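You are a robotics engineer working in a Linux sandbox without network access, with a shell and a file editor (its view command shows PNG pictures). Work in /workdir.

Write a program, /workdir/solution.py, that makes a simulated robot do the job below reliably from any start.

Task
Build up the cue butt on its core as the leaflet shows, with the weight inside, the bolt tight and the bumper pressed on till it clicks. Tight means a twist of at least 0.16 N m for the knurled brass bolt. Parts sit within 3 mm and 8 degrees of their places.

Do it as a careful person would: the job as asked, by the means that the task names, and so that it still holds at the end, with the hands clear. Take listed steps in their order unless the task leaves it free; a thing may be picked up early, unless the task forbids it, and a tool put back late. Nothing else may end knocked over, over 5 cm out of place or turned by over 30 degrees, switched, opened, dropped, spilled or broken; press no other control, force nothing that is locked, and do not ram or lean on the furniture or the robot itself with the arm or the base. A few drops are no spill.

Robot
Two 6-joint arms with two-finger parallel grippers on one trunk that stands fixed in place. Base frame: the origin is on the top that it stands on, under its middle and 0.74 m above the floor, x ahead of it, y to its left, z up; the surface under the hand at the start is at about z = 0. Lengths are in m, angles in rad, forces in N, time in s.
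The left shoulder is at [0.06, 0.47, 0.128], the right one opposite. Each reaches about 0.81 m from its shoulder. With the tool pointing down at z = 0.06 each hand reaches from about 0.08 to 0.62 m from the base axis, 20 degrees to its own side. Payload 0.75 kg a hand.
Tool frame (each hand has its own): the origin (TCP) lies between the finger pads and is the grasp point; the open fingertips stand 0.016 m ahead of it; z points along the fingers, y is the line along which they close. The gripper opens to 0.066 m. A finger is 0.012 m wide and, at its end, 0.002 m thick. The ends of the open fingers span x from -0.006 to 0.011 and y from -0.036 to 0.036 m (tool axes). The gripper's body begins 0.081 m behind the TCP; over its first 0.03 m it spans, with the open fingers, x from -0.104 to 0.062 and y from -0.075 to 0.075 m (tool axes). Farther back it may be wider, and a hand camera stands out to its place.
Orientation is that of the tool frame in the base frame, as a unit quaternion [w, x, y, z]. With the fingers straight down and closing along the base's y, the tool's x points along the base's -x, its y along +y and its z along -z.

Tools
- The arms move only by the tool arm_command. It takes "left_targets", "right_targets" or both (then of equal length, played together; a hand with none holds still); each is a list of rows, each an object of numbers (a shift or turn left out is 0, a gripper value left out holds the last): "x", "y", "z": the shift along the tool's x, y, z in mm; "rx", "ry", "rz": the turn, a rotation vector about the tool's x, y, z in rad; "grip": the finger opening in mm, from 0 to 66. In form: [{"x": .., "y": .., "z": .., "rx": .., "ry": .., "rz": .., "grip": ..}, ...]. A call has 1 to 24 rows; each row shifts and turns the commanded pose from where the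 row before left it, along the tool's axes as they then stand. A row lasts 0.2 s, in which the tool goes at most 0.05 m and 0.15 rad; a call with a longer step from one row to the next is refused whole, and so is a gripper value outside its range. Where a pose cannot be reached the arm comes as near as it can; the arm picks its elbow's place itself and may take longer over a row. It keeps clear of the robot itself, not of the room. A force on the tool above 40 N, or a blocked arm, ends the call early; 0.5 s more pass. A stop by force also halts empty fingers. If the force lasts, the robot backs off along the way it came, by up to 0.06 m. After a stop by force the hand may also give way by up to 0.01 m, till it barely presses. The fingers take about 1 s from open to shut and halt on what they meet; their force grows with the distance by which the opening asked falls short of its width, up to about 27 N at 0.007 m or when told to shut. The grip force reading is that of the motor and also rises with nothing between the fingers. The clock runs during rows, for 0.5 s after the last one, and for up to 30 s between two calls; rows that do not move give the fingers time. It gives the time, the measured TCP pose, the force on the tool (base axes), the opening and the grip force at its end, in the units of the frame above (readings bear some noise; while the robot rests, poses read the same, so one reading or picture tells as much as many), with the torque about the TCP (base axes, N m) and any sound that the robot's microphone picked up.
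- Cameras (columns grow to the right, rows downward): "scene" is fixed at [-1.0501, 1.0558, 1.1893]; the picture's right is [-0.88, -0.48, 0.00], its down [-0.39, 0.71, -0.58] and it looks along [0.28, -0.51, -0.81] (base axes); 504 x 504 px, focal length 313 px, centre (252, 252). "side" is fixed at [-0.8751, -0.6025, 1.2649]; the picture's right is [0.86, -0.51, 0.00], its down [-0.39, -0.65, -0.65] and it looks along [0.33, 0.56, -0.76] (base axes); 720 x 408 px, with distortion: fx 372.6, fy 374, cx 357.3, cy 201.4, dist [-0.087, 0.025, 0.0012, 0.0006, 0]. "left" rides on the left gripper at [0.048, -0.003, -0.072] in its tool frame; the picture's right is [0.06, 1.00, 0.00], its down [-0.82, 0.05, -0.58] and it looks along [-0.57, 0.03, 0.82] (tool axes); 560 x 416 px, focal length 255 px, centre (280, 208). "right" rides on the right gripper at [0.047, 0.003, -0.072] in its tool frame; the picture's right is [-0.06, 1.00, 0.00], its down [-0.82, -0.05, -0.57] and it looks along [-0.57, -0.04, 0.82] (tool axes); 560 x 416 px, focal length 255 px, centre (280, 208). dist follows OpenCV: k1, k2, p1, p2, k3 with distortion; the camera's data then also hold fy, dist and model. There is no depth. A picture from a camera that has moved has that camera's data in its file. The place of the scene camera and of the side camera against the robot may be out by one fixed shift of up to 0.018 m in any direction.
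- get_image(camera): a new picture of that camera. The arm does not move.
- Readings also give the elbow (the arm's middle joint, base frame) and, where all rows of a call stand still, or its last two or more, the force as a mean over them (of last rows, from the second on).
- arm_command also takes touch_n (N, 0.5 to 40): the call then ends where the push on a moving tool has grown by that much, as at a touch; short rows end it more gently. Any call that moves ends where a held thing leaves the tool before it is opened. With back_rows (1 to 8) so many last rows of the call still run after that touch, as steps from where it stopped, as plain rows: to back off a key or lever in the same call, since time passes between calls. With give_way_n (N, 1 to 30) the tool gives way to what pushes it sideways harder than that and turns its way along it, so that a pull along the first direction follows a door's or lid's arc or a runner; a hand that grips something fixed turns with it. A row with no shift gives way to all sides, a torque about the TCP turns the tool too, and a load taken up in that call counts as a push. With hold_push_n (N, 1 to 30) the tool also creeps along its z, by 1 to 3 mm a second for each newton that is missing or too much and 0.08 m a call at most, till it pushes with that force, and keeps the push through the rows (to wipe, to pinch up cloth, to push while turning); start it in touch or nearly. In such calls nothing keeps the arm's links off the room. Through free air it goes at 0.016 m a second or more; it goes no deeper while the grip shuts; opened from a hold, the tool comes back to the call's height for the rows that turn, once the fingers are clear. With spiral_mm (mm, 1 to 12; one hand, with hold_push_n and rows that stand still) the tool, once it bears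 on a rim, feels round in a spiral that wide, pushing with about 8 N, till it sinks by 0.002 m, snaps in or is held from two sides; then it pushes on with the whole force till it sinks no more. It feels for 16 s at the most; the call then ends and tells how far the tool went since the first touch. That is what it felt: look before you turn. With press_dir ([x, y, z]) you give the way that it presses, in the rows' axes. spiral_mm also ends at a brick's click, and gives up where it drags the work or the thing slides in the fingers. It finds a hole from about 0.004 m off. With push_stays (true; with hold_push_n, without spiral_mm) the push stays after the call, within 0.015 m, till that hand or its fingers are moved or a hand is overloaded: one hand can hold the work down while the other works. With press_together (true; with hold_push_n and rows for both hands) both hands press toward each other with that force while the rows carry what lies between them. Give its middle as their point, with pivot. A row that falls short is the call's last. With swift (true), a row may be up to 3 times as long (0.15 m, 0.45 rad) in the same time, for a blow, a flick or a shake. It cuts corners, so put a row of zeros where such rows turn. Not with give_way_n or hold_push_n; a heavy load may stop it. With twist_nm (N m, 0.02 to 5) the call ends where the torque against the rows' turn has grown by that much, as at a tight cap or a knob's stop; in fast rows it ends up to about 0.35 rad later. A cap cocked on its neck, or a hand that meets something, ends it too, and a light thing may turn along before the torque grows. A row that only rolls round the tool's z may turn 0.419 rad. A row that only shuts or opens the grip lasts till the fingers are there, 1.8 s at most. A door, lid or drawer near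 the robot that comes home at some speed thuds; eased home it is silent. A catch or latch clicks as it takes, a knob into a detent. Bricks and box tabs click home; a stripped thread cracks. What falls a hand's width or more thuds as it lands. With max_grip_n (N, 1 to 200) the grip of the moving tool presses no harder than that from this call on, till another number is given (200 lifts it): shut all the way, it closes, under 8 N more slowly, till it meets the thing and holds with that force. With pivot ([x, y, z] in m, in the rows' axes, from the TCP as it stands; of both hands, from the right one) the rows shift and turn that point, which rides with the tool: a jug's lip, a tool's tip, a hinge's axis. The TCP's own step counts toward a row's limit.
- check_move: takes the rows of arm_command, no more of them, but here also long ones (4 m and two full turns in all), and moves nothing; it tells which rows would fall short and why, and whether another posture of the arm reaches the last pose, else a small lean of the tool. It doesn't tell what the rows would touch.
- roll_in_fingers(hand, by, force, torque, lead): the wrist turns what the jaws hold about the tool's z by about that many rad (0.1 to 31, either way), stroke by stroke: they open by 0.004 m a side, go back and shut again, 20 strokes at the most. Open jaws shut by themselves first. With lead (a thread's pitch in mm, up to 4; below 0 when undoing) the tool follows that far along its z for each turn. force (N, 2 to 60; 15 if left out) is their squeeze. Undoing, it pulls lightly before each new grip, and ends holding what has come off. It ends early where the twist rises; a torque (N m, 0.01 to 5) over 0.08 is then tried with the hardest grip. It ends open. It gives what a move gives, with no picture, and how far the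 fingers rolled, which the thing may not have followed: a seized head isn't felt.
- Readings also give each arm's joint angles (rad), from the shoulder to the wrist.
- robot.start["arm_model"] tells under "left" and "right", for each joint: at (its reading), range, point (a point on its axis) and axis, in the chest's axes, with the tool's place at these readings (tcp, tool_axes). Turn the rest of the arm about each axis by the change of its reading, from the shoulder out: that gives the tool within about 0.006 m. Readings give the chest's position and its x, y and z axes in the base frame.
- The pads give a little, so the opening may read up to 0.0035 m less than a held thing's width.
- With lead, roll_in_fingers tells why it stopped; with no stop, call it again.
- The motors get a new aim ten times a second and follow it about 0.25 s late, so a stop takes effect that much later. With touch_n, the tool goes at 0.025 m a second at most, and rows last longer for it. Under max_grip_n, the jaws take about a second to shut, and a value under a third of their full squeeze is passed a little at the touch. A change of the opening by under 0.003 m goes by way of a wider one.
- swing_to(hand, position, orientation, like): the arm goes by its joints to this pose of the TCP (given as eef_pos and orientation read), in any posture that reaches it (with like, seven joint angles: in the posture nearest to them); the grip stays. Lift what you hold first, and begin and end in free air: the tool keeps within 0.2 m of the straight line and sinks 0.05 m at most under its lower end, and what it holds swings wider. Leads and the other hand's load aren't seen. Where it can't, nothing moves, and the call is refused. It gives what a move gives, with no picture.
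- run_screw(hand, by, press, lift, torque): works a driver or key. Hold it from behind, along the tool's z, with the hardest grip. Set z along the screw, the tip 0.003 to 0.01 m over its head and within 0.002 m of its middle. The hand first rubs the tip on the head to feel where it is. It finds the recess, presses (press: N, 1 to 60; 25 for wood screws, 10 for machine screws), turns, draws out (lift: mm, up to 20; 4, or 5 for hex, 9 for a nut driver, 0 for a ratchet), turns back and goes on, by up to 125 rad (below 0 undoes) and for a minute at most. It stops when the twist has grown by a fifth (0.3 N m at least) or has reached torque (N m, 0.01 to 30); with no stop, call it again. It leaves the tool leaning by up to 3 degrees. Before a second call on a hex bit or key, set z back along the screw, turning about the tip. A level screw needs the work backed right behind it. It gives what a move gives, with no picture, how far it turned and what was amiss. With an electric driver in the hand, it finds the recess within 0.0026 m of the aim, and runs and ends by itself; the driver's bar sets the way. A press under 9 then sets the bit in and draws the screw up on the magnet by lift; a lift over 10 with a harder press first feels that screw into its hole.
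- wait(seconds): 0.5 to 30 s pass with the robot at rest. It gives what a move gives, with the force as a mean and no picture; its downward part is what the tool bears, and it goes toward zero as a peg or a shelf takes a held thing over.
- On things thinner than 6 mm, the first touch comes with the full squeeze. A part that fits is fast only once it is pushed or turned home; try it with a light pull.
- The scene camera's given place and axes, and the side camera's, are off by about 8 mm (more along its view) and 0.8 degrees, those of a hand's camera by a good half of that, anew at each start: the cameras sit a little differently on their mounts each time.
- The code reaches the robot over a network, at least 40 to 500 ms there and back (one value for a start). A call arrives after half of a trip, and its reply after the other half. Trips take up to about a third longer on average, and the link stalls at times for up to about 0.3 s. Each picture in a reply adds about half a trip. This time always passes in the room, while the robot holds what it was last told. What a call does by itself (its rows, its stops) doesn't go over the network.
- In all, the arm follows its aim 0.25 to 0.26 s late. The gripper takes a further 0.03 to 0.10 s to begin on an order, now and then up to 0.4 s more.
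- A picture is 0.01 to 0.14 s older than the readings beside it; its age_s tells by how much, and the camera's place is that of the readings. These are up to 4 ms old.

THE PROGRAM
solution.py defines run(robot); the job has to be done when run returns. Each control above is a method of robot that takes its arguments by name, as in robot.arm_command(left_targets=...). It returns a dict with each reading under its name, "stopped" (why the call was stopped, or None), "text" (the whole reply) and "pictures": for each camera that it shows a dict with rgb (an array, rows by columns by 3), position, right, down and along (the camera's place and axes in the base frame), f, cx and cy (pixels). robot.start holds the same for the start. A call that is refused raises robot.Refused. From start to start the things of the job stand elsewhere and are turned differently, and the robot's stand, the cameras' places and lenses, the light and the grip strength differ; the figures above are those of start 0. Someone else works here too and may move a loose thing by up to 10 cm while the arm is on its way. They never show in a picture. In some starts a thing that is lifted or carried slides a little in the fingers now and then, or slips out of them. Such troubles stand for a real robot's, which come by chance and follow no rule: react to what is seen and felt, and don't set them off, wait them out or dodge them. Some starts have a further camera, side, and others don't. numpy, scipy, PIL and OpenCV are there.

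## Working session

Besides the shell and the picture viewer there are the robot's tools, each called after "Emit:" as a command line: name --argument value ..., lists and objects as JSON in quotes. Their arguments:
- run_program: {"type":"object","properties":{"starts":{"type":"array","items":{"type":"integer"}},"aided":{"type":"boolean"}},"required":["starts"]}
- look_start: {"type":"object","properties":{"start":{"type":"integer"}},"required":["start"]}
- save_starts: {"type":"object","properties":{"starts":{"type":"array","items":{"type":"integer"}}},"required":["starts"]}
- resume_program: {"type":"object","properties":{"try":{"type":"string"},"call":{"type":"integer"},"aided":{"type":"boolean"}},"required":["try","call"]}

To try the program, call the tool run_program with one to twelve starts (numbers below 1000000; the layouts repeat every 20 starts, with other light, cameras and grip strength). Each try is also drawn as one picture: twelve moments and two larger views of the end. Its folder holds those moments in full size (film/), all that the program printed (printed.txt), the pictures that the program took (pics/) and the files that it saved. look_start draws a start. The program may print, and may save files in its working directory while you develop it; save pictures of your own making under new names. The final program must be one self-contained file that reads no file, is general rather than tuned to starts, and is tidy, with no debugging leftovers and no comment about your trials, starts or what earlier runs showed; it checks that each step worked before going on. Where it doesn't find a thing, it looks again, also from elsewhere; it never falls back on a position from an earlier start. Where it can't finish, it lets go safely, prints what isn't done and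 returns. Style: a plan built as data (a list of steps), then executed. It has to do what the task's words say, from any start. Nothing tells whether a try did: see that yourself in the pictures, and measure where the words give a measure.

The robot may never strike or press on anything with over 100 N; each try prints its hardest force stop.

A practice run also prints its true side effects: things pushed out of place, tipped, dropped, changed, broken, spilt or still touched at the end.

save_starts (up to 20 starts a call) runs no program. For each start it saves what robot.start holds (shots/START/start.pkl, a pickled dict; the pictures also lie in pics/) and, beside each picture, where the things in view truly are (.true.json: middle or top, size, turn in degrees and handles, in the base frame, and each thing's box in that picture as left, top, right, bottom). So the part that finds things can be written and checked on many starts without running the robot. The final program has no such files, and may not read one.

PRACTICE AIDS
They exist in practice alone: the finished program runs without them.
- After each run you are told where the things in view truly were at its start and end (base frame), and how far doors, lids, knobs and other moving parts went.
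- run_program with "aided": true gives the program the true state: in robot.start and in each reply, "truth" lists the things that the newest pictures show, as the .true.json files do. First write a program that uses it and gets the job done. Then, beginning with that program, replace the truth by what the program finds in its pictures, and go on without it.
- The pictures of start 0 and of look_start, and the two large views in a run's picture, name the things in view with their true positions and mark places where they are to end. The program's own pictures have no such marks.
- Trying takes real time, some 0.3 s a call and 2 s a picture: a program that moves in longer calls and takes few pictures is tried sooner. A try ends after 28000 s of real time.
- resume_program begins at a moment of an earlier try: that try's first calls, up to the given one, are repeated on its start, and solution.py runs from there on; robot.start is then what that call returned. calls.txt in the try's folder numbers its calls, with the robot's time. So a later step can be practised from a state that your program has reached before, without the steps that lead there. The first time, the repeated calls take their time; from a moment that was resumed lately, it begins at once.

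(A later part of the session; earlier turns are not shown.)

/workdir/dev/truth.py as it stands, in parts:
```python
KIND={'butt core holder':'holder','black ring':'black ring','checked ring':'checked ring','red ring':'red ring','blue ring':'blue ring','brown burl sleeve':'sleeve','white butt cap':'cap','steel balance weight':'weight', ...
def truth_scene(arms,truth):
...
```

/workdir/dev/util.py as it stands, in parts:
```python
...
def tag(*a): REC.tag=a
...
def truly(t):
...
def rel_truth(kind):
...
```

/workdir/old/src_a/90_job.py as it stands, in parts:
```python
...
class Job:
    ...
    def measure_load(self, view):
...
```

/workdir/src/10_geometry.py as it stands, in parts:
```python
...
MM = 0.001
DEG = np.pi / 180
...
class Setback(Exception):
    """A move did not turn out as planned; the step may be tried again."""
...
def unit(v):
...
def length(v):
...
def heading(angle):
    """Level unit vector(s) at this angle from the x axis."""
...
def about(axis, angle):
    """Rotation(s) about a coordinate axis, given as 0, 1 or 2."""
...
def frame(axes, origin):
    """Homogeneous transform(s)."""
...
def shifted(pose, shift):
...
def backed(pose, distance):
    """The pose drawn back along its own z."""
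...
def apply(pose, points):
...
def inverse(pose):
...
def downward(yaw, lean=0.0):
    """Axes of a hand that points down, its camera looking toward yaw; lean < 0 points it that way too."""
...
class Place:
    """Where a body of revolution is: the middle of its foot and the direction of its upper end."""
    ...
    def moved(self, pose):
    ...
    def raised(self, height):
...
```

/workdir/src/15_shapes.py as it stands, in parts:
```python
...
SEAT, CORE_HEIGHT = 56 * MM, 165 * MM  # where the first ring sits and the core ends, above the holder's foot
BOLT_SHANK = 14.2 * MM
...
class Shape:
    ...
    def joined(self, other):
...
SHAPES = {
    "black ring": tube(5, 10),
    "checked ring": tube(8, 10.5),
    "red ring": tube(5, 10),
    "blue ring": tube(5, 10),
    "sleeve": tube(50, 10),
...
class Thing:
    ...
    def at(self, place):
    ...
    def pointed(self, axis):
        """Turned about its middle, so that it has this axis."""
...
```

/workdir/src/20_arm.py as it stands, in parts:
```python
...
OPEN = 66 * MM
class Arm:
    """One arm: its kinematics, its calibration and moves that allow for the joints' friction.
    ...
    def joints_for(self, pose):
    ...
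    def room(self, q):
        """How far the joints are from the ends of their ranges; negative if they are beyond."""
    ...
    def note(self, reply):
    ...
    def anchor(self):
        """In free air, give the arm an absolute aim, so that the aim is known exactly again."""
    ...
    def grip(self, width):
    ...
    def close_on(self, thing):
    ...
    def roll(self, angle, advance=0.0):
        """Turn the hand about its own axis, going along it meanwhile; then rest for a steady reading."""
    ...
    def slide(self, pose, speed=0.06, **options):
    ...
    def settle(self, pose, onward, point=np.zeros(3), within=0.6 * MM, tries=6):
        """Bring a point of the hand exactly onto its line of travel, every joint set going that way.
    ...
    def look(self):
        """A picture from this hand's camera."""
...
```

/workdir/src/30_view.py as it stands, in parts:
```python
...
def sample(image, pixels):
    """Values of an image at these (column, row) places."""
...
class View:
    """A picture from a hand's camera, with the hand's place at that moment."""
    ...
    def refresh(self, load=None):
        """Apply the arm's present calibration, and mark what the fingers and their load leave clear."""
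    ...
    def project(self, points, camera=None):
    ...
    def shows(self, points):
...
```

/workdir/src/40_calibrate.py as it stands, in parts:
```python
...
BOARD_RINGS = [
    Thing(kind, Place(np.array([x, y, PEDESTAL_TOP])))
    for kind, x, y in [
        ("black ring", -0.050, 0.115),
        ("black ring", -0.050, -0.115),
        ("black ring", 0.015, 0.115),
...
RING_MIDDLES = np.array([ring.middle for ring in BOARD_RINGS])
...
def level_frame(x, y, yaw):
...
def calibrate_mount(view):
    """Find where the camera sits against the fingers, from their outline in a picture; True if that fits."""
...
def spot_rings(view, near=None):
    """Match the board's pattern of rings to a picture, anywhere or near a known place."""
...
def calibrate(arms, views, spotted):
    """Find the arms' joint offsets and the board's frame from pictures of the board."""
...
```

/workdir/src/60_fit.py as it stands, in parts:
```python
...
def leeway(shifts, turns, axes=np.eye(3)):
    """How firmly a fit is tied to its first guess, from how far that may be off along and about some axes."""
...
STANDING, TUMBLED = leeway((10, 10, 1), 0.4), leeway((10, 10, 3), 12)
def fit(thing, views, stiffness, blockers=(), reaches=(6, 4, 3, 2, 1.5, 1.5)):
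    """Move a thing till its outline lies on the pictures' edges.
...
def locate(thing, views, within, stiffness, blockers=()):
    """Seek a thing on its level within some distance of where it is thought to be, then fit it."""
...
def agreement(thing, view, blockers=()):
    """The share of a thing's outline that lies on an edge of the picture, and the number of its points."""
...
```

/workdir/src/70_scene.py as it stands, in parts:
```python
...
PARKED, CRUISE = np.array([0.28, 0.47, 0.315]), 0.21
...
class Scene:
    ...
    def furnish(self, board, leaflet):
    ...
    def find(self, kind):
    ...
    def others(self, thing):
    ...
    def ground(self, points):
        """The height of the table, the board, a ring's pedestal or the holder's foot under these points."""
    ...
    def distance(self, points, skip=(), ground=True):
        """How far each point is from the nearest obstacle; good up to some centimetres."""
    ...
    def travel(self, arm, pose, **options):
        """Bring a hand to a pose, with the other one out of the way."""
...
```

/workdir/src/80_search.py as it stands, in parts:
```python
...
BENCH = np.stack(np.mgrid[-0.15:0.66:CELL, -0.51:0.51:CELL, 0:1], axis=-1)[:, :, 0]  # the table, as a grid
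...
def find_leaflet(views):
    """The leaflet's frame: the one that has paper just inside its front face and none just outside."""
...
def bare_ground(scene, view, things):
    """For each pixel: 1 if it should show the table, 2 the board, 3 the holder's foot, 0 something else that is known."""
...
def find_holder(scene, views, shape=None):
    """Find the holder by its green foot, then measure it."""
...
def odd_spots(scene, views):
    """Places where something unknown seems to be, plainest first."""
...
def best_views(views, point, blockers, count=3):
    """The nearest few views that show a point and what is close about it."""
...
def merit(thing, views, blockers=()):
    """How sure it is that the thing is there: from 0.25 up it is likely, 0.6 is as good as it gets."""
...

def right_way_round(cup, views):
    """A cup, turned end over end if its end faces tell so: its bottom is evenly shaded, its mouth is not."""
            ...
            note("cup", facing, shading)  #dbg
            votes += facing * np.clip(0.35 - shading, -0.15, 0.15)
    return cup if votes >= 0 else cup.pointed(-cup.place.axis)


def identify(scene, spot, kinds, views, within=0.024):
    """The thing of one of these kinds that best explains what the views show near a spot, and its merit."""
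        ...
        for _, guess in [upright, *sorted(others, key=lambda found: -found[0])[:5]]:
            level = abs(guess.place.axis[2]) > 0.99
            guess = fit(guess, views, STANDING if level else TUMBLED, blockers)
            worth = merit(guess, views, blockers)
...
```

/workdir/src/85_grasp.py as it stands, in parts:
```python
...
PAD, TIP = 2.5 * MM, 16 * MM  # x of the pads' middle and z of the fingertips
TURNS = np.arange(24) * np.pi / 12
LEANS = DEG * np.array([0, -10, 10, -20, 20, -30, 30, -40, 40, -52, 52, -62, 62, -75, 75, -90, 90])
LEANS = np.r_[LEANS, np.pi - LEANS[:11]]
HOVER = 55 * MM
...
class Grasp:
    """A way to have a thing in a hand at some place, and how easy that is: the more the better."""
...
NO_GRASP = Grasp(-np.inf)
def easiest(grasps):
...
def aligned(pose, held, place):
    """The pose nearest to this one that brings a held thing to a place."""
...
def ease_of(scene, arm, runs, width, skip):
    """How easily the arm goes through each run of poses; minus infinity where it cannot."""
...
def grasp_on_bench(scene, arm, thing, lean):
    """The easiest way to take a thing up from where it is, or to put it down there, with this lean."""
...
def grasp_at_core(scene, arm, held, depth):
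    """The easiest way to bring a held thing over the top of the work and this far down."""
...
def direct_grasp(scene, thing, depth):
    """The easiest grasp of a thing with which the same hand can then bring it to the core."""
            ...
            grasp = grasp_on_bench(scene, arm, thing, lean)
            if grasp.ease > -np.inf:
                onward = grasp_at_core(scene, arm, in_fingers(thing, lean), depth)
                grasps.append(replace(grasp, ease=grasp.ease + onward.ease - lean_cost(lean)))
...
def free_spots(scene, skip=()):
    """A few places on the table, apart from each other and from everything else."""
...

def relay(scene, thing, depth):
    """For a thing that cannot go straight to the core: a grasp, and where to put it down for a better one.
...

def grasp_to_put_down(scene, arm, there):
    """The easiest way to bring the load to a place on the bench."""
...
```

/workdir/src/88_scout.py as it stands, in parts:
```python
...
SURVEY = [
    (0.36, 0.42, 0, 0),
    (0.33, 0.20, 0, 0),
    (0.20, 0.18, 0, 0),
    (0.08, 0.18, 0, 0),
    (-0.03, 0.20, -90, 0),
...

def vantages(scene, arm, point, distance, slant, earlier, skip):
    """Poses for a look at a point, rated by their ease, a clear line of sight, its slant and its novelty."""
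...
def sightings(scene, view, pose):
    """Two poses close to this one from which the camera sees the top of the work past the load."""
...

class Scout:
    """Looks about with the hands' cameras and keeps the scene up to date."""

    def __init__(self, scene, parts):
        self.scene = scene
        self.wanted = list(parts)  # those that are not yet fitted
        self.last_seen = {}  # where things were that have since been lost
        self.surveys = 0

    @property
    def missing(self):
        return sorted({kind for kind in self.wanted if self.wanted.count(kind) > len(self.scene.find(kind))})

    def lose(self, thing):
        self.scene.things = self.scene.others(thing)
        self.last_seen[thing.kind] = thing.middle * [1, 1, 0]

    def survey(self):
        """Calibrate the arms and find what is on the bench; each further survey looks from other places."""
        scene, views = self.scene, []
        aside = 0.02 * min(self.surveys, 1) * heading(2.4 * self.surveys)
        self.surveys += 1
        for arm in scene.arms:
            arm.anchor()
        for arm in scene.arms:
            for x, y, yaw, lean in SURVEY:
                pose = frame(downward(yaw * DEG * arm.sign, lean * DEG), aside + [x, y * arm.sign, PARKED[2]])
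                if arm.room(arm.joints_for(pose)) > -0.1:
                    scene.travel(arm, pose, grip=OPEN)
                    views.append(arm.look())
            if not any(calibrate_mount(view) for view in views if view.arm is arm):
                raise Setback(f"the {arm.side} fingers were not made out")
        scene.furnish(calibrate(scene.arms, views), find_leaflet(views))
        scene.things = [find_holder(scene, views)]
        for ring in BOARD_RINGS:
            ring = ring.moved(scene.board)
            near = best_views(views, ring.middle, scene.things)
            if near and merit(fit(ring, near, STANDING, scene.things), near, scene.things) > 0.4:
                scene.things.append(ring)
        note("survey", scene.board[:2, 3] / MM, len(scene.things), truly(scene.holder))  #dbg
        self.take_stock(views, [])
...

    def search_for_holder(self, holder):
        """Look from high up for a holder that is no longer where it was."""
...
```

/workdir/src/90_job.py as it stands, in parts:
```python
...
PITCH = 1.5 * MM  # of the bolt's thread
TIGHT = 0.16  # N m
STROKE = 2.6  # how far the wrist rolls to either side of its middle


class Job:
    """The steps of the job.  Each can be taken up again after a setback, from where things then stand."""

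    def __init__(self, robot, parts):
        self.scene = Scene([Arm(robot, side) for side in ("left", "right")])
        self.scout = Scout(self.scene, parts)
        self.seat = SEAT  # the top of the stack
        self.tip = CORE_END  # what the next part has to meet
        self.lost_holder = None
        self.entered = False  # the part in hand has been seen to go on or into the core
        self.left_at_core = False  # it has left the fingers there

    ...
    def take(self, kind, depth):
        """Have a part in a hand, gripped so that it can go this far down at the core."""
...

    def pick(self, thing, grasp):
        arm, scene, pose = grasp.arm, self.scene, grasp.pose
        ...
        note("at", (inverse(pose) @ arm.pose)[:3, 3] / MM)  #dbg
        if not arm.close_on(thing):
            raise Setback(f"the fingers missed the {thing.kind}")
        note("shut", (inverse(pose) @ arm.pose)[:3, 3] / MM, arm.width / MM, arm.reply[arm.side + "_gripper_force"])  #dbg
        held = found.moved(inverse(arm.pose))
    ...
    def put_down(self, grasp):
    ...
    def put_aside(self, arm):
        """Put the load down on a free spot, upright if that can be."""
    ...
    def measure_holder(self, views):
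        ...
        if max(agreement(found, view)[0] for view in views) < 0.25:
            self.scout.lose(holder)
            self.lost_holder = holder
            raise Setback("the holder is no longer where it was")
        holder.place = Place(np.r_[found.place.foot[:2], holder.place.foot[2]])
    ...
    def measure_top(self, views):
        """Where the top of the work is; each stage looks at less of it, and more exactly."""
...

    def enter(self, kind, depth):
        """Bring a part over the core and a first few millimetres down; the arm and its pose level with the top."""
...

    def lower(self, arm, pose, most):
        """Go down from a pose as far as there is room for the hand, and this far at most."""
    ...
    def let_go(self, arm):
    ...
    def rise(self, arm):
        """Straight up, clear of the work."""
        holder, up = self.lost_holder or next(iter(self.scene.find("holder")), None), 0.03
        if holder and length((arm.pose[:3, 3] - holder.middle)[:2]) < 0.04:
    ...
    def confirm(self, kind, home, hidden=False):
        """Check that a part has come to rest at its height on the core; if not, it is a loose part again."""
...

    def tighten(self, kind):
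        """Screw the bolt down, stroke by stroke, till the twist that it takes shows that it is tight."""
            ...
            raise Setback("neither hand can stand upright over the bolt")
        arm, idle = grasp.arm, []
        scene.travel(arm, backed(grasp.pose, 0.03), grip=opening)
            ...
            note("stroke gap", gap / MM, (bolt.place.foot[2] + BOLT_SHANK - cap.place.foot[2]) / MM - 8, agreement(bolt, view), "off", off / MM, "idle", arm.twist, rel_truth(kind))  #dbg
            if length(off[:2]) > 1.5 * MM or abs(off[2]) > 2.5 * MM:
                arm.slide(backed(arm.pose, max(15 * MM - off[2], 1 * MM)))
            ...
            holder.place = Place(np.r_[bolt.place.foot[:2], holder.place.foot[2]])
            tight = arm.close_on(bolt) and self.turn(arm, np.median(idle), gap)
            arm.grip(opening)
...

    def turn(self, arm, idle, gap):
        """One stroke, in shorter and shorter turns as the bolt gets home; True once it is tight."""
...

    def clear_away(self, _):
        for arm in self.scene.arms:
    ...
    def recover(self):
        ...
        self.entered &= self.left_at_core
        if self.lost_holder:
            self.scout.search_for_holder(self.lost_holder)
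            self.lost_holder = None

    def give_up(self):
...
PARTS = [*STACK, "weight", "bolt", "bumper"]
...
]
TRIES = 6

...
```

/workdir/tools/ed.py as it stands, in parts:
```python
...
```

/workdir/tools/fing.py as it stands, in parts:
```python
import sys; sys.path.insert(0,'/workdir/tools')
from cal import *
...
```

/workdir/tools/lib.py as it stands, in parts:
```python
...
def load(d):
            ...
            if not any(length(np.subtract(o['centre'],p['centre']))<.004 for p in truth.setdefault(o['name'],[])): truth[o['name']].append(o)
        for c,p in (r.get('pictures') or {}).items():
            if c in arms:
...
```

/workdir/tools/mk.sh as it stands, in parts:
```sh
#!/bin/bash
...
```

```bash
cd /workdir; cat > /tmp/e1.py <<'EOF'
import sys; sys.path.insert(0,'/workdir/tools')
from ed import *
f='src/88_scout.py'
sub(f,'''def vantages(scene''','''def board_vantage(scene, arm, board, earlier):
    """A pose high over the bench that shows many of the board's rings, in a posture unlike the earlier ones."""
    spots = np.mgrid[0:0.41:0.05, -0.1:0.41:0.05, PARKED[2] : 1].reshape(3, -1).T * [1, arm.sign, 1]
    poses = frame(downward(TURNS[::2], DEG * np.array([[0], [-25], [15]])), spots[:, None, None]).reshape(-1, 4, 4)
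    rings = apply(inverse(poses @ arm.mount), apply(board, RING_MIDDLES))
    inner = cv2.erode(earlier[0].clear, np.ones((41, 41)))
    shown = sample(inner, earlier[0].project(rings, np.eye(4))) * np.minimum(0.42 / length(rings), 1) ** 2
    novelty = np.min([length((arm.joints_for(poses) - view.read_joints) * [2, 2, 2, 2, 2, 0.5]) for view in earlier], axis=0)
    rating = 0.6 * shown.sum(axis=1) + 2 * np.minimum(np.nan_to_num(novelty), 1.2)
    return poses[(rating + ease_of(scene, arm, poses[:, None], OPEN, ())).argmax()]


def vantages(scene''')
between(f,'class Scout:','    def search_for_holder','''class Scout:
    """Looks about with the hands' cameras and keeps the scene up to date."""

    def __init__(self, scene, parts):
        self.scene = scene
        self.wanted = list(parts)  # those that are not yet fitted
        self.last_seen = {}  # where things were that have since been lost
        self.doubts = []  # where things seemed to be that could not be taken
        self.surveys = 0

    @property
    def missing(self):
        return sorted({kind for kind in self.wanted if self.wanted.count(kind) > len(self.scene.find(kind))})

    def lose(self, thing):
        self.scene.things = self.scene.others(thing)
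        self.last_seen[thing.kind] = thing.middle * [1, 1, 0]

    def doubt(self, thing):
        self.lose(thing)
        self.doubts.append(thing.middle)

    def survey(self):
        """Calibrate the arms and find what is on the bench."""
        scene, views = self.scene, self.look_round()
        spotted = self.spot_board(views)
        scene.furnish(calibrate(scene.arms, views, spotted), find_leaflet(views))
        scene.things = [find_holder(scene, views)]
        for ring in BOARD_RINGS:
            ring = ring.moved(scene.board)
            near = best_views(views, ring.middle, scene.things)
            if near and merit(fit(ring, near, STANDING, scene.things), near, scene.things) > 0.4:
                scene.things.append(ring)
        note("survey", scene.board[:2, 3] / MM, len(views), len(scene.things), truly(scene.holder))  #dbg
        self.take_stock(views, [])
        for kind in self.missing:
            with suppress(Setback):
                self.search(kind)

    def look_round(self):
        """Views of the whole bench from high up; each further survey looks from other places."""
        scene, views = self.scene, []
        aside = 0.02 * min(self.surveys, 1) * heading(2.4 * self.surveys)
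        self.surveys += 1
        for arm in scene.arms:
            arm.anchor()
        for arm in scene.arms:
            for x, y, yaw, lean in SURVEY:
                pose = frame(downward(yaw * DEG * arm.sign, lean * DEG), aside + [x, y * arm.sign, PARKED[2]])
                if arm.room(arm.joints_for(pose)) > -0.1:
                    scene.travel(arm, pose, grip=OPEN)
                    views.append(arm.look())
            if not any(calibrate_mount(view) for view in views if view.arm is arm):
                raise Setback(f"the {arm.side} fingers were not made out")
        for view in views:
            view.refresh()
        return views

    def spot_board(self, views):
        """The rings of the board in these views, adding more views till each hand has seen enough of them."""
        rough = max(map(spot_rings, views), key=lambda spotting: len(spotting.numbers)).board
        spotted = [spotting for view in views if len((spotting := spot_rings(view, rough)).numbers) >= 4]
        for arm in reversed(self.scene.arms):
            for _ in range(6):
                if sum(spotting.view.arm is arm for spotting in spotted) >= 6:
                    break
                pose = board_vantage(self.scene, arm, level_frame(*rough), [view for view in views if view.arm is arm])
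                self.scene.travel(arm, pose)
                views.append(arm.look())
                if len((spotting := spot_rings(views[-1], rough)).numbers) >= 4:
                    spotted.append(spotting)
                note("board view", arm.side, len(spotting.numbers))  #dbg
        return spotted

    def look_at(self, point, distance=0.17, slant=25 * DEG, earlier=(), skip=()):
        scene = self.scene
        options = [o for arm in scene.arms if not arm.load for o in vantages(scene, arm, point, distance, slant, earlier, skip)]
        for option in sorted((o for o in options if o.ease > -np.inf), key=lambda o: -o.ease)[:12:3]:
            try:
                scene.travel(option.arm, option.pose, grip=OPEN)
                return option.arm.look()
            except Setback:
                note("LOOK FAILED", option.arm.side, option.pose[:3, 3] / MM)  #dbg
                option.arm.anchor()
        raise Setback("a place could not be looked at")

    def examine(self, guess):
        """Take two close looks at something; if it proves to be a part, add it to the scene and say so."""
        scene, views = self.scene, []
        with suppress(Setback):
            for _ in range(2):
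                tag("examine", guess.kind)  #dbg
                views.append(self.look_at(guess.middle, earlier=views))
        if not views:
            return False
        thing, worth = identify(scene, guess.middle, sorted(set(self.wanted)), views, 0.012)
        if thing.kind == "bumper":
            thing = fit(right_way_round(thing, views), views, STANDING if is_level(thing) else TUMBLED, scene.things)
        note("examined", guess.kind, guess.middle / MM, thing.kind, worth, thing.place.tilt / DEG, truly(thing))  #dbg
        if worth > 0.4:
            scene.things.append(thing)
        return worth > 0.4

    def is_unknown(self, point):
        """Whether nothing known stands at a point, and it has not led astray twice."""
        probe = np.r_[point[:2], max(point[2] + 4 * MM, self.scene.ground(point) + 8 * MM)]
        doubts = sum(length((point - doubt)[:2]) < 0.015 for doubt in self.doubts)
        return self.scene.distance(probe[None], ground=False)[0] > 4 * MM and doubts < 2

    def take_stock(self, views, examined):
        """Look into what the views show that might be a missing part, the plainest first."""
        scene, spots, tried = self.scene, odd_spots(self.scene, views), []
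        bar, patience = 0.3, 14
        while spots and self.missing and patience:
            spot = spots.pop(0)
            near = best_views(views, spot, scene.things, 4)
            if not near or not self.is_unknown(spot) or any(length((spot - other)[:2]) < 8 * MM for other in tried):
                continue
            tried.append(spot)
            guess, worth = identify(scene, spot, self.missing, near)
            note("spot", spot / MM, guess.kind, worth)  #dbg
            if worth > bar and self.is_unknown(guess.middle) and all(length(guess.middle - p) > 0.012 for p in examined):
                examined.append(guess.middle)
                if self.examine(guess):
                    spots = odd_spots(scene, views)
                    continue
                bar += 0.04
            patience -= 1

    def search(self, kind):
        """Look over the bench, outward from where a part was last seen, till it is found."""
        scene, views, examined = self.scene, [], []
        start = self.last_seen.get(kind, scene.board[:3, 3])
        looks = 2.0 * (scene.distance(BENCH + 0.01 * Z, ground=False) < 0.005)
        for _ in range(12):
            if kind not in self.missing or looks.min() >= 2:
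                break
            for _ in range(3):
                point = BENCH[np.unravel_index((length(BENCH - start) + (looks >= 2)).argmin(), looks.shape)]
                looks += length(BENCH - point) < 0.04
                with suppress(Setback):
                    tag("search", kind)  #dbg
                    view = self.look_at(point + 0.01 * Z, 0.3, earlier=views[-1:])
                    shown = np.float32(bare_ground(scene, view, scene.things) > 0)
                    looks += sample(shown, view.project(BENCH + 0.01 * Z)) * (length(BENCH - view.eye) < 0.42)
                    views.append(view)
            if views:
                self.take_stock(views[-6:], examined)
        if kind in self.missing:
            self.doubts.clear()
            raise Setback(f"the {kind} was not found")

''')
f='src/80_search.py'
sub(f,'np.clip(0.35 - shading, -0.15, 0.15)','np.clip(0.75 - shading, -0.3, 0.3)')
sub(f,'''def right_way_round(''','''def is_level(thing):
    return abs(thing.place.axis[2]) > 0.99


def right_way_round(''')
sub(f,'''            level = abs(guess.place.axis[2]) > 0.99
''','''            level = is_level(guess)
''')
EOF
python /tmp/e1.py; grep -h "pick\|RELAY\|SETBACK" runs/019_start*/notes.txt | grep -v "ring" | cut -c1-170
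```

```text
181 pick sleeve left 1.79 [0.0 -0.2 -1.0] 44.90
391 pick cap right 1.58 [0.2 0.3 -0.9] 44.90
415 SETBACK slide part 9, a cap, onto the core Setback('the cap met the edge of the core')
435 pick weight right 1.58 [0.2 0.3 -0.9] 24.00
461 pick bolt right 1.58 [0.0 0.7 -0.7] 38.00
699 pick bumper right 1.58 [0.1 -0.3 -0.9] 44.40
725 SETBACK press the bumper on Setback('the bumper met the edge of the core')
740 SETBACK press the bumper on Setback('the bumper met the edge of the core')
85 SETBACK survey the bench Setback('the left arm stopped short (out of reach)')
256 pick sleeve left 2.00 [0.0 -0.0 -1.0] 44.90
401 pick cap right 1.79 [-0.2 -0.1 -1.0] 44.90
438 pick weight left 2.00 [0.0 0.0 -1.0] 24.00
468 pick bolt right -5.82 [-0.2 0.8 -0.6] 38.00
479 SETBACK stand the bolt in the core Setback('there is no place to look at the core from')
500 pick bolt right 0.91 [-0.6 -0.0 -0.8] 38.00
716 pick bumper right 1.58 [0.3 -0.1 -0.9] 44.40
69 SETBACK survey the bench Setback('no free way for the right arm')
74 SETBACK survey the bench Setback('no free way for the right arm')
79 SETBACK survey the bench Setback('no free way for the right arm')
150 SETBACK survey the bench Setback('no free way for the right arm')
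155 SETBACK survey the bench Setback('no free way for the right arm')
225 SETBACK survey the bench Setback('no free way for the right arm')
63 SETBACK survey the bench Setback('no free way for the right arm')
246 pick sleeve left 1.79 [0.0 -0.2 -1.0] 44.90
405 pick cap right 2.00 [-0.4 0.1 -0.9] 44.90
435 SETBACK lower the weight into the core Setback('the weight cannot be reached where it is')
438 SETBACK lower the weight into the core Setback('the weight cannot be reached where it is')
440 SETBACK lower the weight into the core Setback('the weight cannot be reached where it is')
442 SETBACK lower the weight into the core Setback('the weight cannot be reached where it is')
444 SETBACK lower the weight into the core Setback('the weight cannot be reached where it is')
446 SETBACK lower the weight into the core Setback('the weight cannot be reached where it is')
56 SETBACK survey the bench Setback('no free way for the left arm')
125 SETBACK survey the bench Setback('no free way for the right arm')
177 SETBACK survey the bench Setback('the board was not seen well enough')
233 SETBACK survey the bench Setback('no free way for the left arm')
289 SETBACK survey the bench Setback('no free way for the left arm')
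294 SETBACK survey the bench Setback('no free way for the left arm')
```

```bash
cd /workdir; cat > /tmp/e2.py <<'EOF'
import sys; sys.path.insert(0,'/workdir/tools')
from ed import *
f='src/85_grasp.py'
between(f,'def relay(','def grasp_to_put_down','''def relay(scene, thing, depth, least):
    """A grasp, and where to put the thing down for a better one; both easier than the least ease.

    That is upright if it can be, else on its side, else still upside down but with more room about it.
    """
    picks = [(lean, grasp_on_bench(scene, arm, thing, lean)) for arm in scene.arms for lean in LEANS]
    picks = [(lean, grasp) for lean, grasp in picks if grasp.ease > least]
    for axes in ([Z], heading(TURNS[::2]), [-Z]) if picks else ():
        options = []
        for there in (resting(thing, spot, axis) for spot in free_spots(scene, [thing]) for axis in axes):
            ways = [(grasp.ease + grasp_on_bench(scene, grasp.arm, there, lean).ease, grasp) for lean, grasp in picks]
            options.append((*max(ways, key=lambda way: way[0]), there))
        for ease, grasp, there in sorted(options, key=lambda option: -option[0])[:8]:
            only_way = there.place.tilt > 3 and least == -np.inf
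            if ease > least and (only_way or direct_grasp(scene, there, depth).ease > least):
                return grasp, there
    return NO_GRASP, None


''')
f='src/90_job.py'
sub(f,'''STROKE = 2.6  # how far the wrist rolls to either side of its middle
''','''STROKE = 2.6  # how far the wrist rolls to either side of its middle
AWKWARD = -2  # the ease of a grasp under which it is worth putting a part down elsewhere first
DITHER = MM * np.array([[0, 0], [0, 0], [1.2, 0], [-1.2, 0], [0, 1.2], [0, -1.2]])  # ahead and aside, try by try


def is_tight(twists):
    """Whether the last twists show a tight bolt; the longer the fingers have slipped on it, the less margin is asked."""
    margin = max(1.3 - 0.01 * sum(twist > 0.6 * TIGHT for twist in twists), 1.0)
    return np.mean(twists[-3:]) > margin * TIGHT
''')
between(f,'''            if grasp.ease > -np.inf:
                self.pick(thing, grasp)''','    def pick(','''            first, there = relay(scene, thing, depth, grasp.ease + 1) if grasp.ease < AWKWARD else (NO_GRASP, None)
            if there:
                note("RELAY", grasp.ease, there.middle / MM, there.place.axis)  #dbg
                self.pick(thing, first)
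                self.put_down(grasp_to_put_down(scene, first.arm, there))
            elif grasp.ease > -np.inf:
                self.pick(thing, grasp)
                return grasp.arm
            else:
                self.scout.doubt(thing)
                raise Setback(f"the {kind} cannot be reached where it is")
        raise Setback(f"the {kind} could not be turned the right way up")

''')
sub(f,'''        if not arm.close_on(thing):
            raise''','''        if not arm.close_on(thing):
            self.scout.doubts.append(thing.middle)
            raise''')
between(f,'    def enter(','    def lower(','''    def sight(self, arm, depth):
        """Measure the load and the top of the work; a pose that brings them together, and that top."""
        tag("held", arm.load.kind)  #dbg
        views = [arm.look()]
        measure_load(views[0])
        grasp = grasp_at_core(self.scene, arm, arm.load, depth)
        if grasp.ease == -np.inf:
            raise Setback(f"the {arm.load.kind} cannot go to the core as it is held")
        for sighting in sightings(self.scene, views[0], grasp.pose):
            self.scene.travel(arm, sighting)
            tag("core", arm.load.kind)  #dbg
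            views.append(arm.look())
            measure_load(views[-1])
        return grasp.pose, self.measure_top(views[1:])

    def hover(self, arm, pose, top):
        """Hold the load just over the top and in line with it; the pose in which they would meet."""
        arm.slide(shifted(aligned(pose, arm.load, top), 12 * MM * Z))
        for _ in range(3):
            pose = aligned(pose, arm.load, top)
            arm.settle(shifted(pose, 4 * MM * Z), -Z, arm.load.place.foot, 0.4 * MM)
            tag("over", arm.load.kind)  #dbg
            held = measure_load(arm.look())
            note("over", (held.place.foot - top.foot) / MM, held.place.tilt / DEG, rel_truth(held.kind))  #dbg
            if length((held.place.foot - top.foot)[:2]) < 1 * MM and held.place.tilt < 4 * DEG:
                break
        return pose

    def goes_in(self, arm, pose, top):
        """Push the load down, gently and then a little harder; True if it is seen to pass the top."""
        for push in MM * np.array([10, 17]):
            arm.slide(shifted(pose, -push * Z), 0.025, learn=0)
            tag("in", arm.load.kind)  #dbg
            held = measure_load(arm.look(), [self.scene.holder])
            note("in", push / MM, (held.place.foot - top.foot) / MM, held.place.tilt / DEG, rel_truth(held.kind))  #dbg
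            if held.place.foot[2] < top.foot[2] - 3.5 * MM or held.kind == "bolt":  # a bolt stops on its thread
                return True
        return False

    def enter(self, kind, depth):
        """Bring a part over the core and a first few millimetres down; the arm and its pose level with the top."""
        arm = self.take(kind, depth)
        for offset in DITHER:
            arm.heard = ""
            pose, top = self.sight(arm, depth)
            aside = unit(pose[:3, 1] * [1, 1, 0])
            pose = self.hover(arm, pose, Place(top.foot + offset @ [np.cross(aside, Z), aside]))
            if self.goes_in(arm, pose, top):
                self.entered = True
                return arm, pose
            note("BLOCKED", kind)  #dbg
            arm.slide(shifted(pose, 15 * MM * Z), 0.04, learn=0)
        self.put_aside(arm)
        raise Setback(f"the {kind} keeps meeting the edge of the core")

''')
sub(f,'arm, idle = grasp.arm, []','arm, idle, twists = grasp.arm, [], [0.0] * 3')
sub(f,'if length(off[:2]) > 1.5 * MM or abs(off[2]) > 2.5 * MM:','if length(off[:2]) > 2.5 * MM or abs(off[2]) > 2.5 * MM:')
sub(f,'self.turn(arm, np.median(idle), gap)','self.turn(arm, twists, np.median(idle), gap)')
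between(f,'    def turn(','    def clear_away','''    def turn(self, arm, twists, idle, gap):
        """One stroke, in shorter and shorter turns as the bolt gets home; True once it is tight."""
        first = len(twists)  #dbg
        while arm.read_joints[5] < STROKE - 0.1 and not is_tight(twists):
            angle = 0.12 if twists[-1] > 0.7 * TIGHT else 0.28 if gap < 4 * MM else 0.72
            angle = min(angle, STROKE - arm.read_joints[5])
            arm.roll(angle, angle * PITCH / (2 * np.pi))
            twists.append(arm.twist - idle)
        note("twists", *twists[first:], arm.pose[:3, 3] / MM, arm.width / MM, arm.reply[arm.side + "_gripper_force"])  #dbg
        return is_tight(twists)

    def press(self, kind):
        """Press the bumper over the bolt's head till it clicks."""
        if not self.left_at_core:
            arm, pose = self.enter(kind, 13 * MM)
            depths = iter(MM * np.array([19, 27, 38]))
            while "snap" not in arm.heard and "click" not in arm.heard:
                if (depth := next(depths, None)) is None:
                    raise Setback("the bumper did not click")
                arm.slide(shifted(pose, -depth * Z), 0.025, learn=0)
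                note("press", depth / MM, (arm.pose - pose)[:3, 3] / MM, arm.heard)  #dbg
            self.let_go(arm)
        self.confirm(kind, self.seat)

''')
sub(f,'TRIES = 6','TRIES = 8')
EOF
python /tmp/e2.py; tools/mk.sh; ls v/*.pkl | head -30; sed -n 1,60p runs/019_start12/notes.txt | cut -c1-200 | head -5; grep -n "twists\|stroke" runs/019_start1[02]/notes.txt | cut -c1-260
```

```text
v/b_black ring.pkl
v/b_bolt.pkl
v/b_bumper.pkl
v/b_cap.pkl
v/b_checked ring.pkl
v/b_holder.pkl
v/b_red ring.pkl
v/b_sleeve.pkl
v/b_weight.pkl
v/c006_0.pkl
v/c006_1.pkl
v/c006_10.pkl
v/c006_3.pkl
v/c006_4.pkl
v/c006_5.pkl
v/c006_6.pkl
v/c006_7.pkl
v/c006_8.pkl
v/c006_9.pkl
v/c5.pkl
v/cal.pkl
v/m12.pkl
v/m2.pkl
v/m8.pkl
0 ==== STEP 0 survey the bench t 0
27 mount 1.00 [-3.3 0.0 0.7]
51 mount 1.00 [-0.1 -0.4 -2.1]
51 survey [262.9 41.5] 9 err[-5 1 1]T0
51 spot [264.0 -273.0 7.0] bumper 0.72
runs/019_start10/notes.txt:275:508 stroke gap 7.45 7.31 (0.78 95) off [-0.1 -1.3 29.4] idle 0.11 true[0 0 -4]T0 hy168
runs/019_start10/notes.txt:276:519 twists 0.00 -0.02 0.03 0.01 -0.03 0.00 -0.02 0.01 [261.7 59.9 204.7] 22.40
runs/019_start10/notes.txt:277:524 stroke gap 7.68 8.07 (0.77 119) off [-1.4 2.4 1.7] idle 0.10 true[0 0 -5]T0 hy161
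runs/019_start10/notes.txt:278:538 twists 0.00 0.00 0.05 -0.03 0.02 0.00 0.02 0.04 [259.5 62.3 205.3] 22.60
runs/019_start10/notes.txt:279:543 stroke gap 6.59 6.35 (0.79 116) off [-1.9 -1.3 3.0] idle 0.10 true[0 0 -6]T0 hy159
runs/019_start10/notes.txt:280:554 twists 0.00 0.05 0.06 0.04 0.00 0.01 0.05 0.05 [257.9 64.2 203.5] 22.50
runs/019_start10/notes.txt:281:559 stroke gap 5.43 5.98 (0.79 116) off [-2.3 -0.3 2.4] idle 0.10 true[0 0 -8]T0 hy157
runs/019_start10/notes.txt:282:570 twists 0.00 0.01 0.05 0.06 -0.02 -0.01 0.04 0.03 [252.8 65.8 202.2] 22.90
runs/019_start10/notes.txt:283:575 stroke gap 4.36 3.97 (0.76 116) off [-2.0 1.4 3.1] idle 0.10 true[0 0 -9]T0 hy152
runs/019_start10/notes.txt:284:589 twists 0.00 -0.05 0.00 0.02 0.04 0.00 0.03 -0.02 [249.5 68.0 200.8] 22.80
runs/019_start10/notes.txt:285:594 stroke gap 3.44 3.77 (0.78 116) off [-2.2 1.1 2.2] idle 0.08 true[0 0 -10]T0 hy145
runs/019_start10/notes.txt:286:617 twists 0.00 0.03 0.00 -0.03 0.03 -0.02 0.01 0.01 0.03 0.04 -0.02 0.01 0.02 0.03 0.02 -0.01 0.01 0.00 0.04 [246.5 70.1 198.4] 22.80
runs/019_start10/notes.txt:287:622 stroke gap 1.91 1.19 (0.75 121) off [-1.3 -0.7 -0.8] idle 0.10 true[0 0 -11]T0 hy143
runs/019_start10/notes.txt:288:648 twists 0.00 0.04 0.08 0.05 0.06 0.03 0.05 0.08 0.01 0.06 0.01 0.02 0.01 0.02 0.06 0.03 0.01 -0.02 0.03 [244.6 71.5 195.9] 22.60
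runs/019_start10/notes.txt:289:653 stroke gap 0.62 0.33 (0.77 121) off [-1.9 -0.9 -2.5] idle 0.09 true[0 0 -12]T0 hy141
runs/019_start10/notes.txt:290:679 twists 0.00 0.00 0.04 0.00 0.02 0.06 0.01 -0.02 0.04 0.04 0.03 0.03 -0.01 -0.02 0.06 0.17 0.12 0.06 0.14 0.13 0.17 [241.8 71.2 197.7] 22.40
runs/019_start10/notes.txt:291:684 stroke gap -0.65 -1.08 (0.79 119) off [-1.4 1.6 2.3] idle -0.02 true[0 0 -13]T0 hy135
runs/019_start10/notes.txt:292:697 twists 0.00 0.14 0.17 0.10 0.21 0.16 0.12 0.17 0.21 [239.6 74.2 196.4] 23.10
runs/019_start12/notes.txt:303:543 stroke gap 7.16 8.19 (0.76 94) off [-3.3 0.8 28.9] idle 0.10 true[0 0 -4]T0 hy-90
runs/019_start12/notes.txt:304:555 twists 0.00 0.06 0.00 0.02 0.00 0.02 0.02 0.01 [247.8 45.8 202.9] 22.60
runs/019_start12/notes.txt:305:560 stroke gap 7.01 7.45 (0.75 116) off [-0.5 -2.1 1.7] idle 0.09 true[0 0 -6]T0 hy-89
runs/019_start12/notes.txt:306:572 twists 0.00 0.05 0.04 -0.01 0.01 0.02 0.02 0.02 [248.6 46.4 202.5] 22.40
runs/019_start12/notes.txt:307:577 stroke gap 5.72 7.54 (0.72 116) off [-0.2 -1.1 2.7] idle 0.13 true[0 0 -7]T0 hy-88
runs/019_start12/notes.txt:308:589 twists 0.00 0.01 0.03 0.01 0.00 -0.03 0.01 0.02 [247.4 47.0 200.4] 22.50
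runs/019_start12/notes.txt:309:594 stroke gap 4.80 5.90 (0.71 116) off [0.5 -1.7 1.5] idle 0.06 true[0 0 -8]T0 hy-89
runs/019_start12/notes.txt:310:608 twists 0.00 0.02 0.04 0.01 0.04 0.02 -0.01 0.04 [247.8 47.3 199.9] 22.60
runs/019_start12/notes.txt:311:613 stroke gap 3.70 4.03 (0.70 116) off [1.4 -1.0 2.4] idle 0.08 true[0 0 -9]T0 hy-89
runs/019_start12/notes.txt:312:636 twists 0.00 0.00 0.01 0.02 0.02 0.02 -0.01 0.05 0.05 0.04 0.02 0.02 0.03 0.01 0.08 0.07 0.01 0.03 0.03 [246.8 49.2 199.5] 22.40
runs/019_start12/notes.txt:313:641 stroke gap 2.49 2.92 (0.68 116) off [-0.4 -2.2 2.6] idle 0.07 true[0 0 -10]T0 hy-88
runs/019_start12/notes.txt:314:664 twists 0.00 0.04 0.06 0.03 0.09 0.06 0.06 0.06 0.04 0.07 0.03 0.05 0.05 0.02 0.01 0.05 0.05 0.08 0.02 [245.7 50.7 198.5] 22.70
runs/019_start12/notes.txt:315:669 stroke gap 1.41 0.85 (0.72 116) off [-0.0 -1.3 2.7] idle 0.08 true[0 0 -12]T0 hy-88
runs/019_start12/notes.txt:316:692 twists 0.00 0.03 0.05 0.07 0.06 0.05 0.05 0.06 0.03 -0.04 0.04 0.04 -0.02 0.03 0.07 0.03 0.04 0.04 0.03 [245.1 53.7 197.3] 22.40
runs/019_start12/notes.txt:317:697 stroke gap -0.12 -0.54 (0.71 114) off [-1.7 -1.7 3.4] idle 0.08 true[0 0 -13]T0 hy-86
runs/019_start12/notes.txt:318:714 twists 0.00 0.03 0.05 0.05 0.08 0.01 0.04 0.05 0.11 0.21 0.31 0.15 0.21 [239.6 53.4 196.5] 22.40
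```

```bash
cd /workdir; cat > /tmp/e3.py <<'EOF'
import sys; sys.path.insert(0,'/workdir/tools')
from ed import *
f='src/90_job.py'
between(f,'    def tighten(','    def turn(','''    def over_bolt(self, bolt, held, opening):
        """Bring a hand upright over the bolt, its wrist rolled back for a stroke."""
        scene, grasps = self.scene, []
        for arm in scene.arms:
            pose = aligned(frame(downward(0), 0 * Z), held, bolt.place)
            pose = pose @ frame(about(2, np.nan_to_num(-STROKE + arm.offset[5] - arm.joints_for(pose)[5])), 0 * Z)
            runs = np.array([[pose, backed(pose, 0.03)]])
            grasps.append(Grasp(ease_of(scene, arm, runs, opening, [scene.holder])[0], arm, pose))
        grasp = easiest(grasps)
        if grasp.ease == -np.inf:
            raise Setback("neither hand can stand upright over the bolt")
        scene.travel(grasp.arm, backed(grasp.pose, 0.03), grip=opening)
        return grasp.arm

    def tighten(self, kind):
        """Screw the bolt down, stroke by stroke, till its head is down and it takes the twist asked for."""
        holder = self.scene.holder
        bolt = Thing(kind, holder.place.raised(CORE_HEIGHT - 6 * MM))
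        held = bolt.at(Place(Z * (TIP + BOLT_SHANK + 3.5 * MM), -Z))  # on the axis of the wrist's roll
        opening, idle, twists = 2 * bolt.shape.radius + 12 * MM, [], [0.0] * 3
        arm = self.over_bolt(bolt, held, opening)
        for _ in range(18):
            arm.roll(0.15)
            idle.append(arm.twist)
            tag("stroke", kind)  #dbg
            view = arm.look()
            bolt = locate(bolt, [view], 6 * MM, leeway((2, 2, 4), 0.3))
            if agreement(bolt, view)[0] < 0.25:
                self.scout.lose_holder()
                raise Setback("the bolt's head was not made out")
            holder.place = Place(np.r_[bolt.place.foot[:2], holder.place.foot[2]])
            gap = bolt.place.foot[2] + BOLT_SHANK - holder.place.foot[2] - self.seat
            pose = aligned(arm.pose, held, Place(bolt.place.foot))
            off = (inverse(arm.pose) @ pose)[:3, 3]
            note("stroke gap", gap / MM, agreement(bolt, view), "off", off / MM, "idle", arm.twist, rel_truth(kind))  #dbg
            if is_tight(twists) and gap < 2.5 * MM:
                self.tip = replace(SHAPES[kind].raised(self.seat - BOLT_SHANK), lowest=self.seat + 1 * MM)
                holder.shape = holder.shape.joined(self.tip)
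                self.rise(arm)
                return
            if is_tight(twists):
                twists = [0.0] * 3
            if max(length(off[:2]), abs(off[2])) > 2.5 * MM:
                arm.slide(backed(arm.pose, max(15 * MM - off[2], 1 * MM)))
                arm.settle(backed(pose, 12 * MM), -Z)
                arm.slide(pose, 0.03)
            if arm.close_on(bolt):
                self.turn(arm, twists, np.median(idle), gap)
            arm.grip(opening)
            arm.roll(-STROKE - arm.read_joints[5])
        raise Setback("the bolt does not come tight")

''')
sub(f,'''as the bolt gets home; True once it is tight."""''','''as the bolt gets home, noting the twist after each."""''')
sub(f,'''#dbg
        return is_tight(twists)
''','''#dbg
''')
sub(f,'''        self.lost_holder = None
        self.entered''','''        self.entered''')
sub(f,'''            self.scout.lose(holder)
            self.lost_holder = holder
''','''            self.scout.lose_holder()
''')
sub(f,'holder, up = self.lost_holder or next(iter(self.scene.find("holder")), None), 0.03','holder, up = self.scout.lost_holder or next(iter(self.scene.find("holder")), None), 0.03')
sub(f,'''        if self.lost_holder:
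            self.scout.search_for_holder(self.lost_holder)
            self.lost_holder = None
''','''        if self.scout.lost_holder:
            self.scout.search_for_holder()
''')
f='src/88_scout.py'
sub(f,'''        self.surveys = 0
''','''        self.lost_holder = None
        self.surveys = 0
''')
sub(f,'''    def survey(self):''','''    def lose_holder(self):
        self.lost_holder = self.scene.holder
        self.lose(self.lost_holder)

    def survey(self):''')
between(f,'    def search_for_holder',None,'''    def search_for_holder(self):
        """Look from high up for a holder that is no longer where it was."""
        views = []
        for _ in range(4):
            views.append(self.look_at(self.lost_holder.place.foot, 0.42, earlier=views))
        self.scene.things.append(find_holder(self.scene, views, self.lost_holder.shape))
        self.lost_holder = None
''')
EOF
python /tmp/e3.py; tools/mk.sh; cat tools/truths.py | head -40; ls shots | head -30
```

```text
import json,glob,numpy as np
def truth_of(s):
    t={}
    for f in glob.glob(f'/workdir/shots/{s%20}/pics/000_*.true.json'):
        j=json.load(open(f)); j=j if isinstance(j,list) else j.get('things',j)
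        for o in j: t[o['name']]=o
    return t
if __name__=='__main__':
  np.set_printoptions(precision=3,suppress=True)
  for s in range(20):
    t=truth_of(s); f=lambda k:('%s %.2f %.2f'%(k.split()[-1][:4],*t[k]['centre'][:2])+(' T%d'%t[k]['tilt'] if t[k].get('tilt') else '')) if k in t else '?'
    print(s,'|'.join(f(k) for k in('cue butt board','butt core holder','cue butt leaflet','brown burl sleeve','white butt cap','steel balance weight','knurled brass bolt','rubber bumper')))
0
1
10
11
12
13
14
15
16
17
18
19
2
3
4
5
6
7
8
9
```

```bash
cd /workdir; cat > tools/t40.py <<'EOF'
# kinematic mock: routes and grasps on every layout
from lib import *
from truths import truth_of
class Mock:
    class Refused(Exception): pass
    def __init__(s,n): s.start=pickle.load(open(f'/workdir/shots/{n}/start.pkl','rb')); s.rows=0
def follow(self,path,learn=0,grip=None,**k):
    self.robot.rows+=len(path); self.read_joints=np.array(path[-1])-self.offset
    if self.room(path[-1])<-0.001: print('   beyond range',self.side,path[-1])
    if grip is not None: self.width=grip
Arm.follow=follow; Arm.anchor=lambda s:0
KIND['silver clamp cup']='cap'
for n in map(int,sys.argv[1:]):
    t0=time.time(); R=Mock(n); job=Job(R,PARTS); sc=job.scene; rng=np.random.default_rng(n)
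    views=[]
    for arm in sc.arms:
        for x,y,yaw,lean in SURVEY:
            pose=frame(downward(yaw*DEG*arm.sign,lean*DEG),np.array([x,y*arm.sign,PARKED[2]]))
            if arm.room(arm.joints_for(pose))>-.1:
                try: sc.travel(arm,pose); views.append(View(arm,R.start['pictures'][arm.side]))
                except Setback as e: print('  survey',x,y,e)
    T=list(truth_of(n).values()); ts=truth_scene(sc.arms,T)
    for arm in sc.arms[::-1]:
        for k in range(3):
            p=board_vantage(sc,arm,ts.board,[v for v in views if v.arm is arm]); sc.travel(arm,p); views.append(View(arm,R.start['pictures'][arm.side]))
            if len(sys.argv)<4: print('  bv',arm.side,p[:3,3],p[:3,2],views[-1].shows(apply(ts.board,RING_MIDDLES)).sum())
    sc.furnish(ts.board,ts.leaflet); things=[]
    for t,o in zip(ts.things,[o for o in T if o['name'] in KIND]):
        if 'ring' in t.kind: continue
        a=o['tilt']*DEG; things.append(t.pointed(np.cos(a)*Z+np.sin(a)*heading(rng.uniform(0,7))))
    sc.things=things+[r.moved(sc.board) for r in BOARD_RINGS]
    for arm in sc.arms: arm.offset=rng.normal(size=6)*np.array([1,1,1,2,1,2])*DEG
    out=[]; r0=R.rows
    for kind,depth in [('black ring',.06),('checked ring',.06),('black ring',.06),('sleeve',.06),('black ring',.036),('checked ring',.03),('black ring',.023),('red ring',.018),('cap',.013),('weight',.015),('bolt',.006),('bumper',.013)]:
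        if not sc.find(kind): out.append(kind[:3]+'?'); continue
        try:
            g,th=max([(direct_grasp(sc,t,depth),t) for t in sc.find(kind)],key=lambda o:o[0].ease); s='%s%.1f'%(kind[:3],g.ease)
            if 'ring' not in kind:
                for k in range(2): views.append(0); opts=[o for arm in sc.arms for o in vantages(sc,arm,th.middle,.17,25*DEG,(),())]; o=easiest(opts); sc.travel(o.arm,o.pose,grip=OPEN)
            for k in range(3):
              if g.ease<AWKWARD:
                f,there=relay(sc,th,depth,g.ease+1)
                if there:
                    sc.travel(f.arm,shifted(f.pose,-HOVER*f.way),grip=f.opening); sc.things.remove(th); f.arm.slide(f.pose); f.arm.load=th.moved(inverse(f.pose)); f.arm.width=2*th.shape.radius; f.arm.slide(shifted(f.pose,.03*Z))
                    d=grasp_to_put_down(sc,f.arm,there); sc.travel(f.arm,shifted(d.pose,.03*Z)); f.arm.slide(d.pose); f.arm.load=None; f.arm.slide(backed(d.pose,HOVER)); th=there; sc.things.append(th)
                    g=direct_grasp(sc,th,depth); s+='>R(%.1f,T%d)%.1f'%(f.ease,there.place.tilt/DEG,g.ease)
            if g.ease>-np.inf:
                a=g.arm; sc.travel(a,shifted(g.pose,-HOVER*g.way),grip=g.opening); a.slide(g.pose); sc.things.remove(th); a.load=th.moved(inverse(g.pose)); a.width=2*th.shape.radius; a.slide(shifted(g.pose,.03*Z))
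                v=View(a,R.start['pictures'][a.side]); c=grasp_at_core(sc,a,a.load,depth)
                for p in sightings(sc,v,c.pose): sc.travel(a,p)
                a.slide(shifted(c.pose,.012*Z)); a.load=None; a.slide(shifted(c.pose,.03*Z))
                o=easiest([o for arm in sc.arms for o in vantages(sc,arm,sc.holder.place.point(.15),.18,45*DEG,(),[sc.holder])]); sc.travel(o.arm,o.pose,grip=OPEN)
            out.append(s)
        except Setback as e:
            out.append(s+'!'+str(e))
            for a in sc.arms: a.load=None
    print(n,'rows',r0,R.rows-r0,'t%.0f'%(time.time()-t0),*out,flush=True)
EOF
cd tools; (timeout 560 python t40.py 7 4 3 0 1 2 5 6 8 9 > /tmp/a.txt 2>&1 &) ; timeout 560 python t40.py 10 11 12 13 14 15 16 17 18 19; cat /tmp/a.txt
```

```text
10 rows 406 868 t50 bla1.7 che1.7 bla1.7 sle1.8 bla1.5 che1.3 bla1.5 red1.7 cap1.6 wei1.6 bol0.9 bum1.6
11 rows 395 1091 t51 bla1.7 che1.7 bla1.7 sle2.0 bla1.7 che1.7 bla1.7 red1.7 cap1.9 wei1.8 bol1.8 bum1.8
12 rows 390 1025 t47 bla1.7 che1.7 bla1.7 sle2.0 bla1.7 che1.5 bla1.5 red1.7 cap1.8 wei2.0 bol1.6 bum1.8
13 rows 392 947 t46 bla1.7 che1.7 bla1.7 sle2.0 bla1.5 che1.3 bla1.4 red1.7 cap2.0 wei-0.3 bol1.8 bum1.6
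14 rows 393 884 t42 bla1.7 che1.7 bla1.7 sle2.0 bla1.5 che1.3 bla1.4 red1.7 cap1.6 wei-0.7 bol1.6 bum1.6
15 rows 394 777 t43 bla1.7 che1.7 bla1.7 sle1.8 bla1.5 che1.3 bla1.4 red1.7 cap1.8 wei1.6 bol? bum2.0
16 rows 386 874 t44 bla1.7 che1.7 bla1.7 sle0.7 bla1.7 che1.5 bla1.7 red1.5 cap2.0 wei? bol1.8 bum1.8
17 rows 404 950 t48 bla1.7 che1.7 bla1.7 sle1.9 bla1.7 che1.7 bla1.7 red1.7 cap2.0 wei2.0 bol1.8 bum2.0
18 rows 392 886 t38 bla1.7 che1.7 bla1.7 sle2.0 bla1.5 che1.3 bla1.4 red1.7 cap2.0 wei2.0 bol-0.8 bum1.6
19 rows 384 1096 t47 bla1.7 che1.7 bla1.7 sle-3.9>R(0.8,T90)0.7 bla1.7 che1.7 bla1.7 red1.7 cap2.0 wei2.0 bol2.0 bum1.1
7 rows 412 900 t55 bla1.7 che1.7 bla1.7 sle1.6 bla1.7 che1.5 bla1.7 red1.5 cap1.6 wei1.4 bol1.8 bum1.6
4 rows 401 1063 t59 bla1.7 che1.7 bla1.7 sle1.8 bla1.7 che1.7 bla1.7 red1.7 cap2.0 wei1.8 bol2.0 bum-inf>R(-3.4,T90)0.9
Traceback (most recent call last):
  File "/workdir/tools/t40.py", line 25, in <module>
    p=board_vantage(sc,arm,ts.board,[v for v in views if v.arm is arm]); sc.travel(arm,p); views.append(View(arm,R.start['pictures'][arm.side]))
  File "/workdir/src/88_scout.py", line 26, in board_vantage
    rings = apply(inverse(poses @ arm.mount), apply(board, RING_MIDDLES))
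                                              ~~~~~^^^^^^^^^^^^^^^^^^^^^
  File "/workdir/src/10_geometry.py", line 100, in apply
    return points @ np.swapaxes(pose[..., :3, :3], -1, -2) + (pose[..., None, :3, 3] if pose.ndim > 2 else pose[:3, 3])
                                ~~~~^^^^^^^^^^^^^
TypeError: 'NoneType' object is not subscriptable
```

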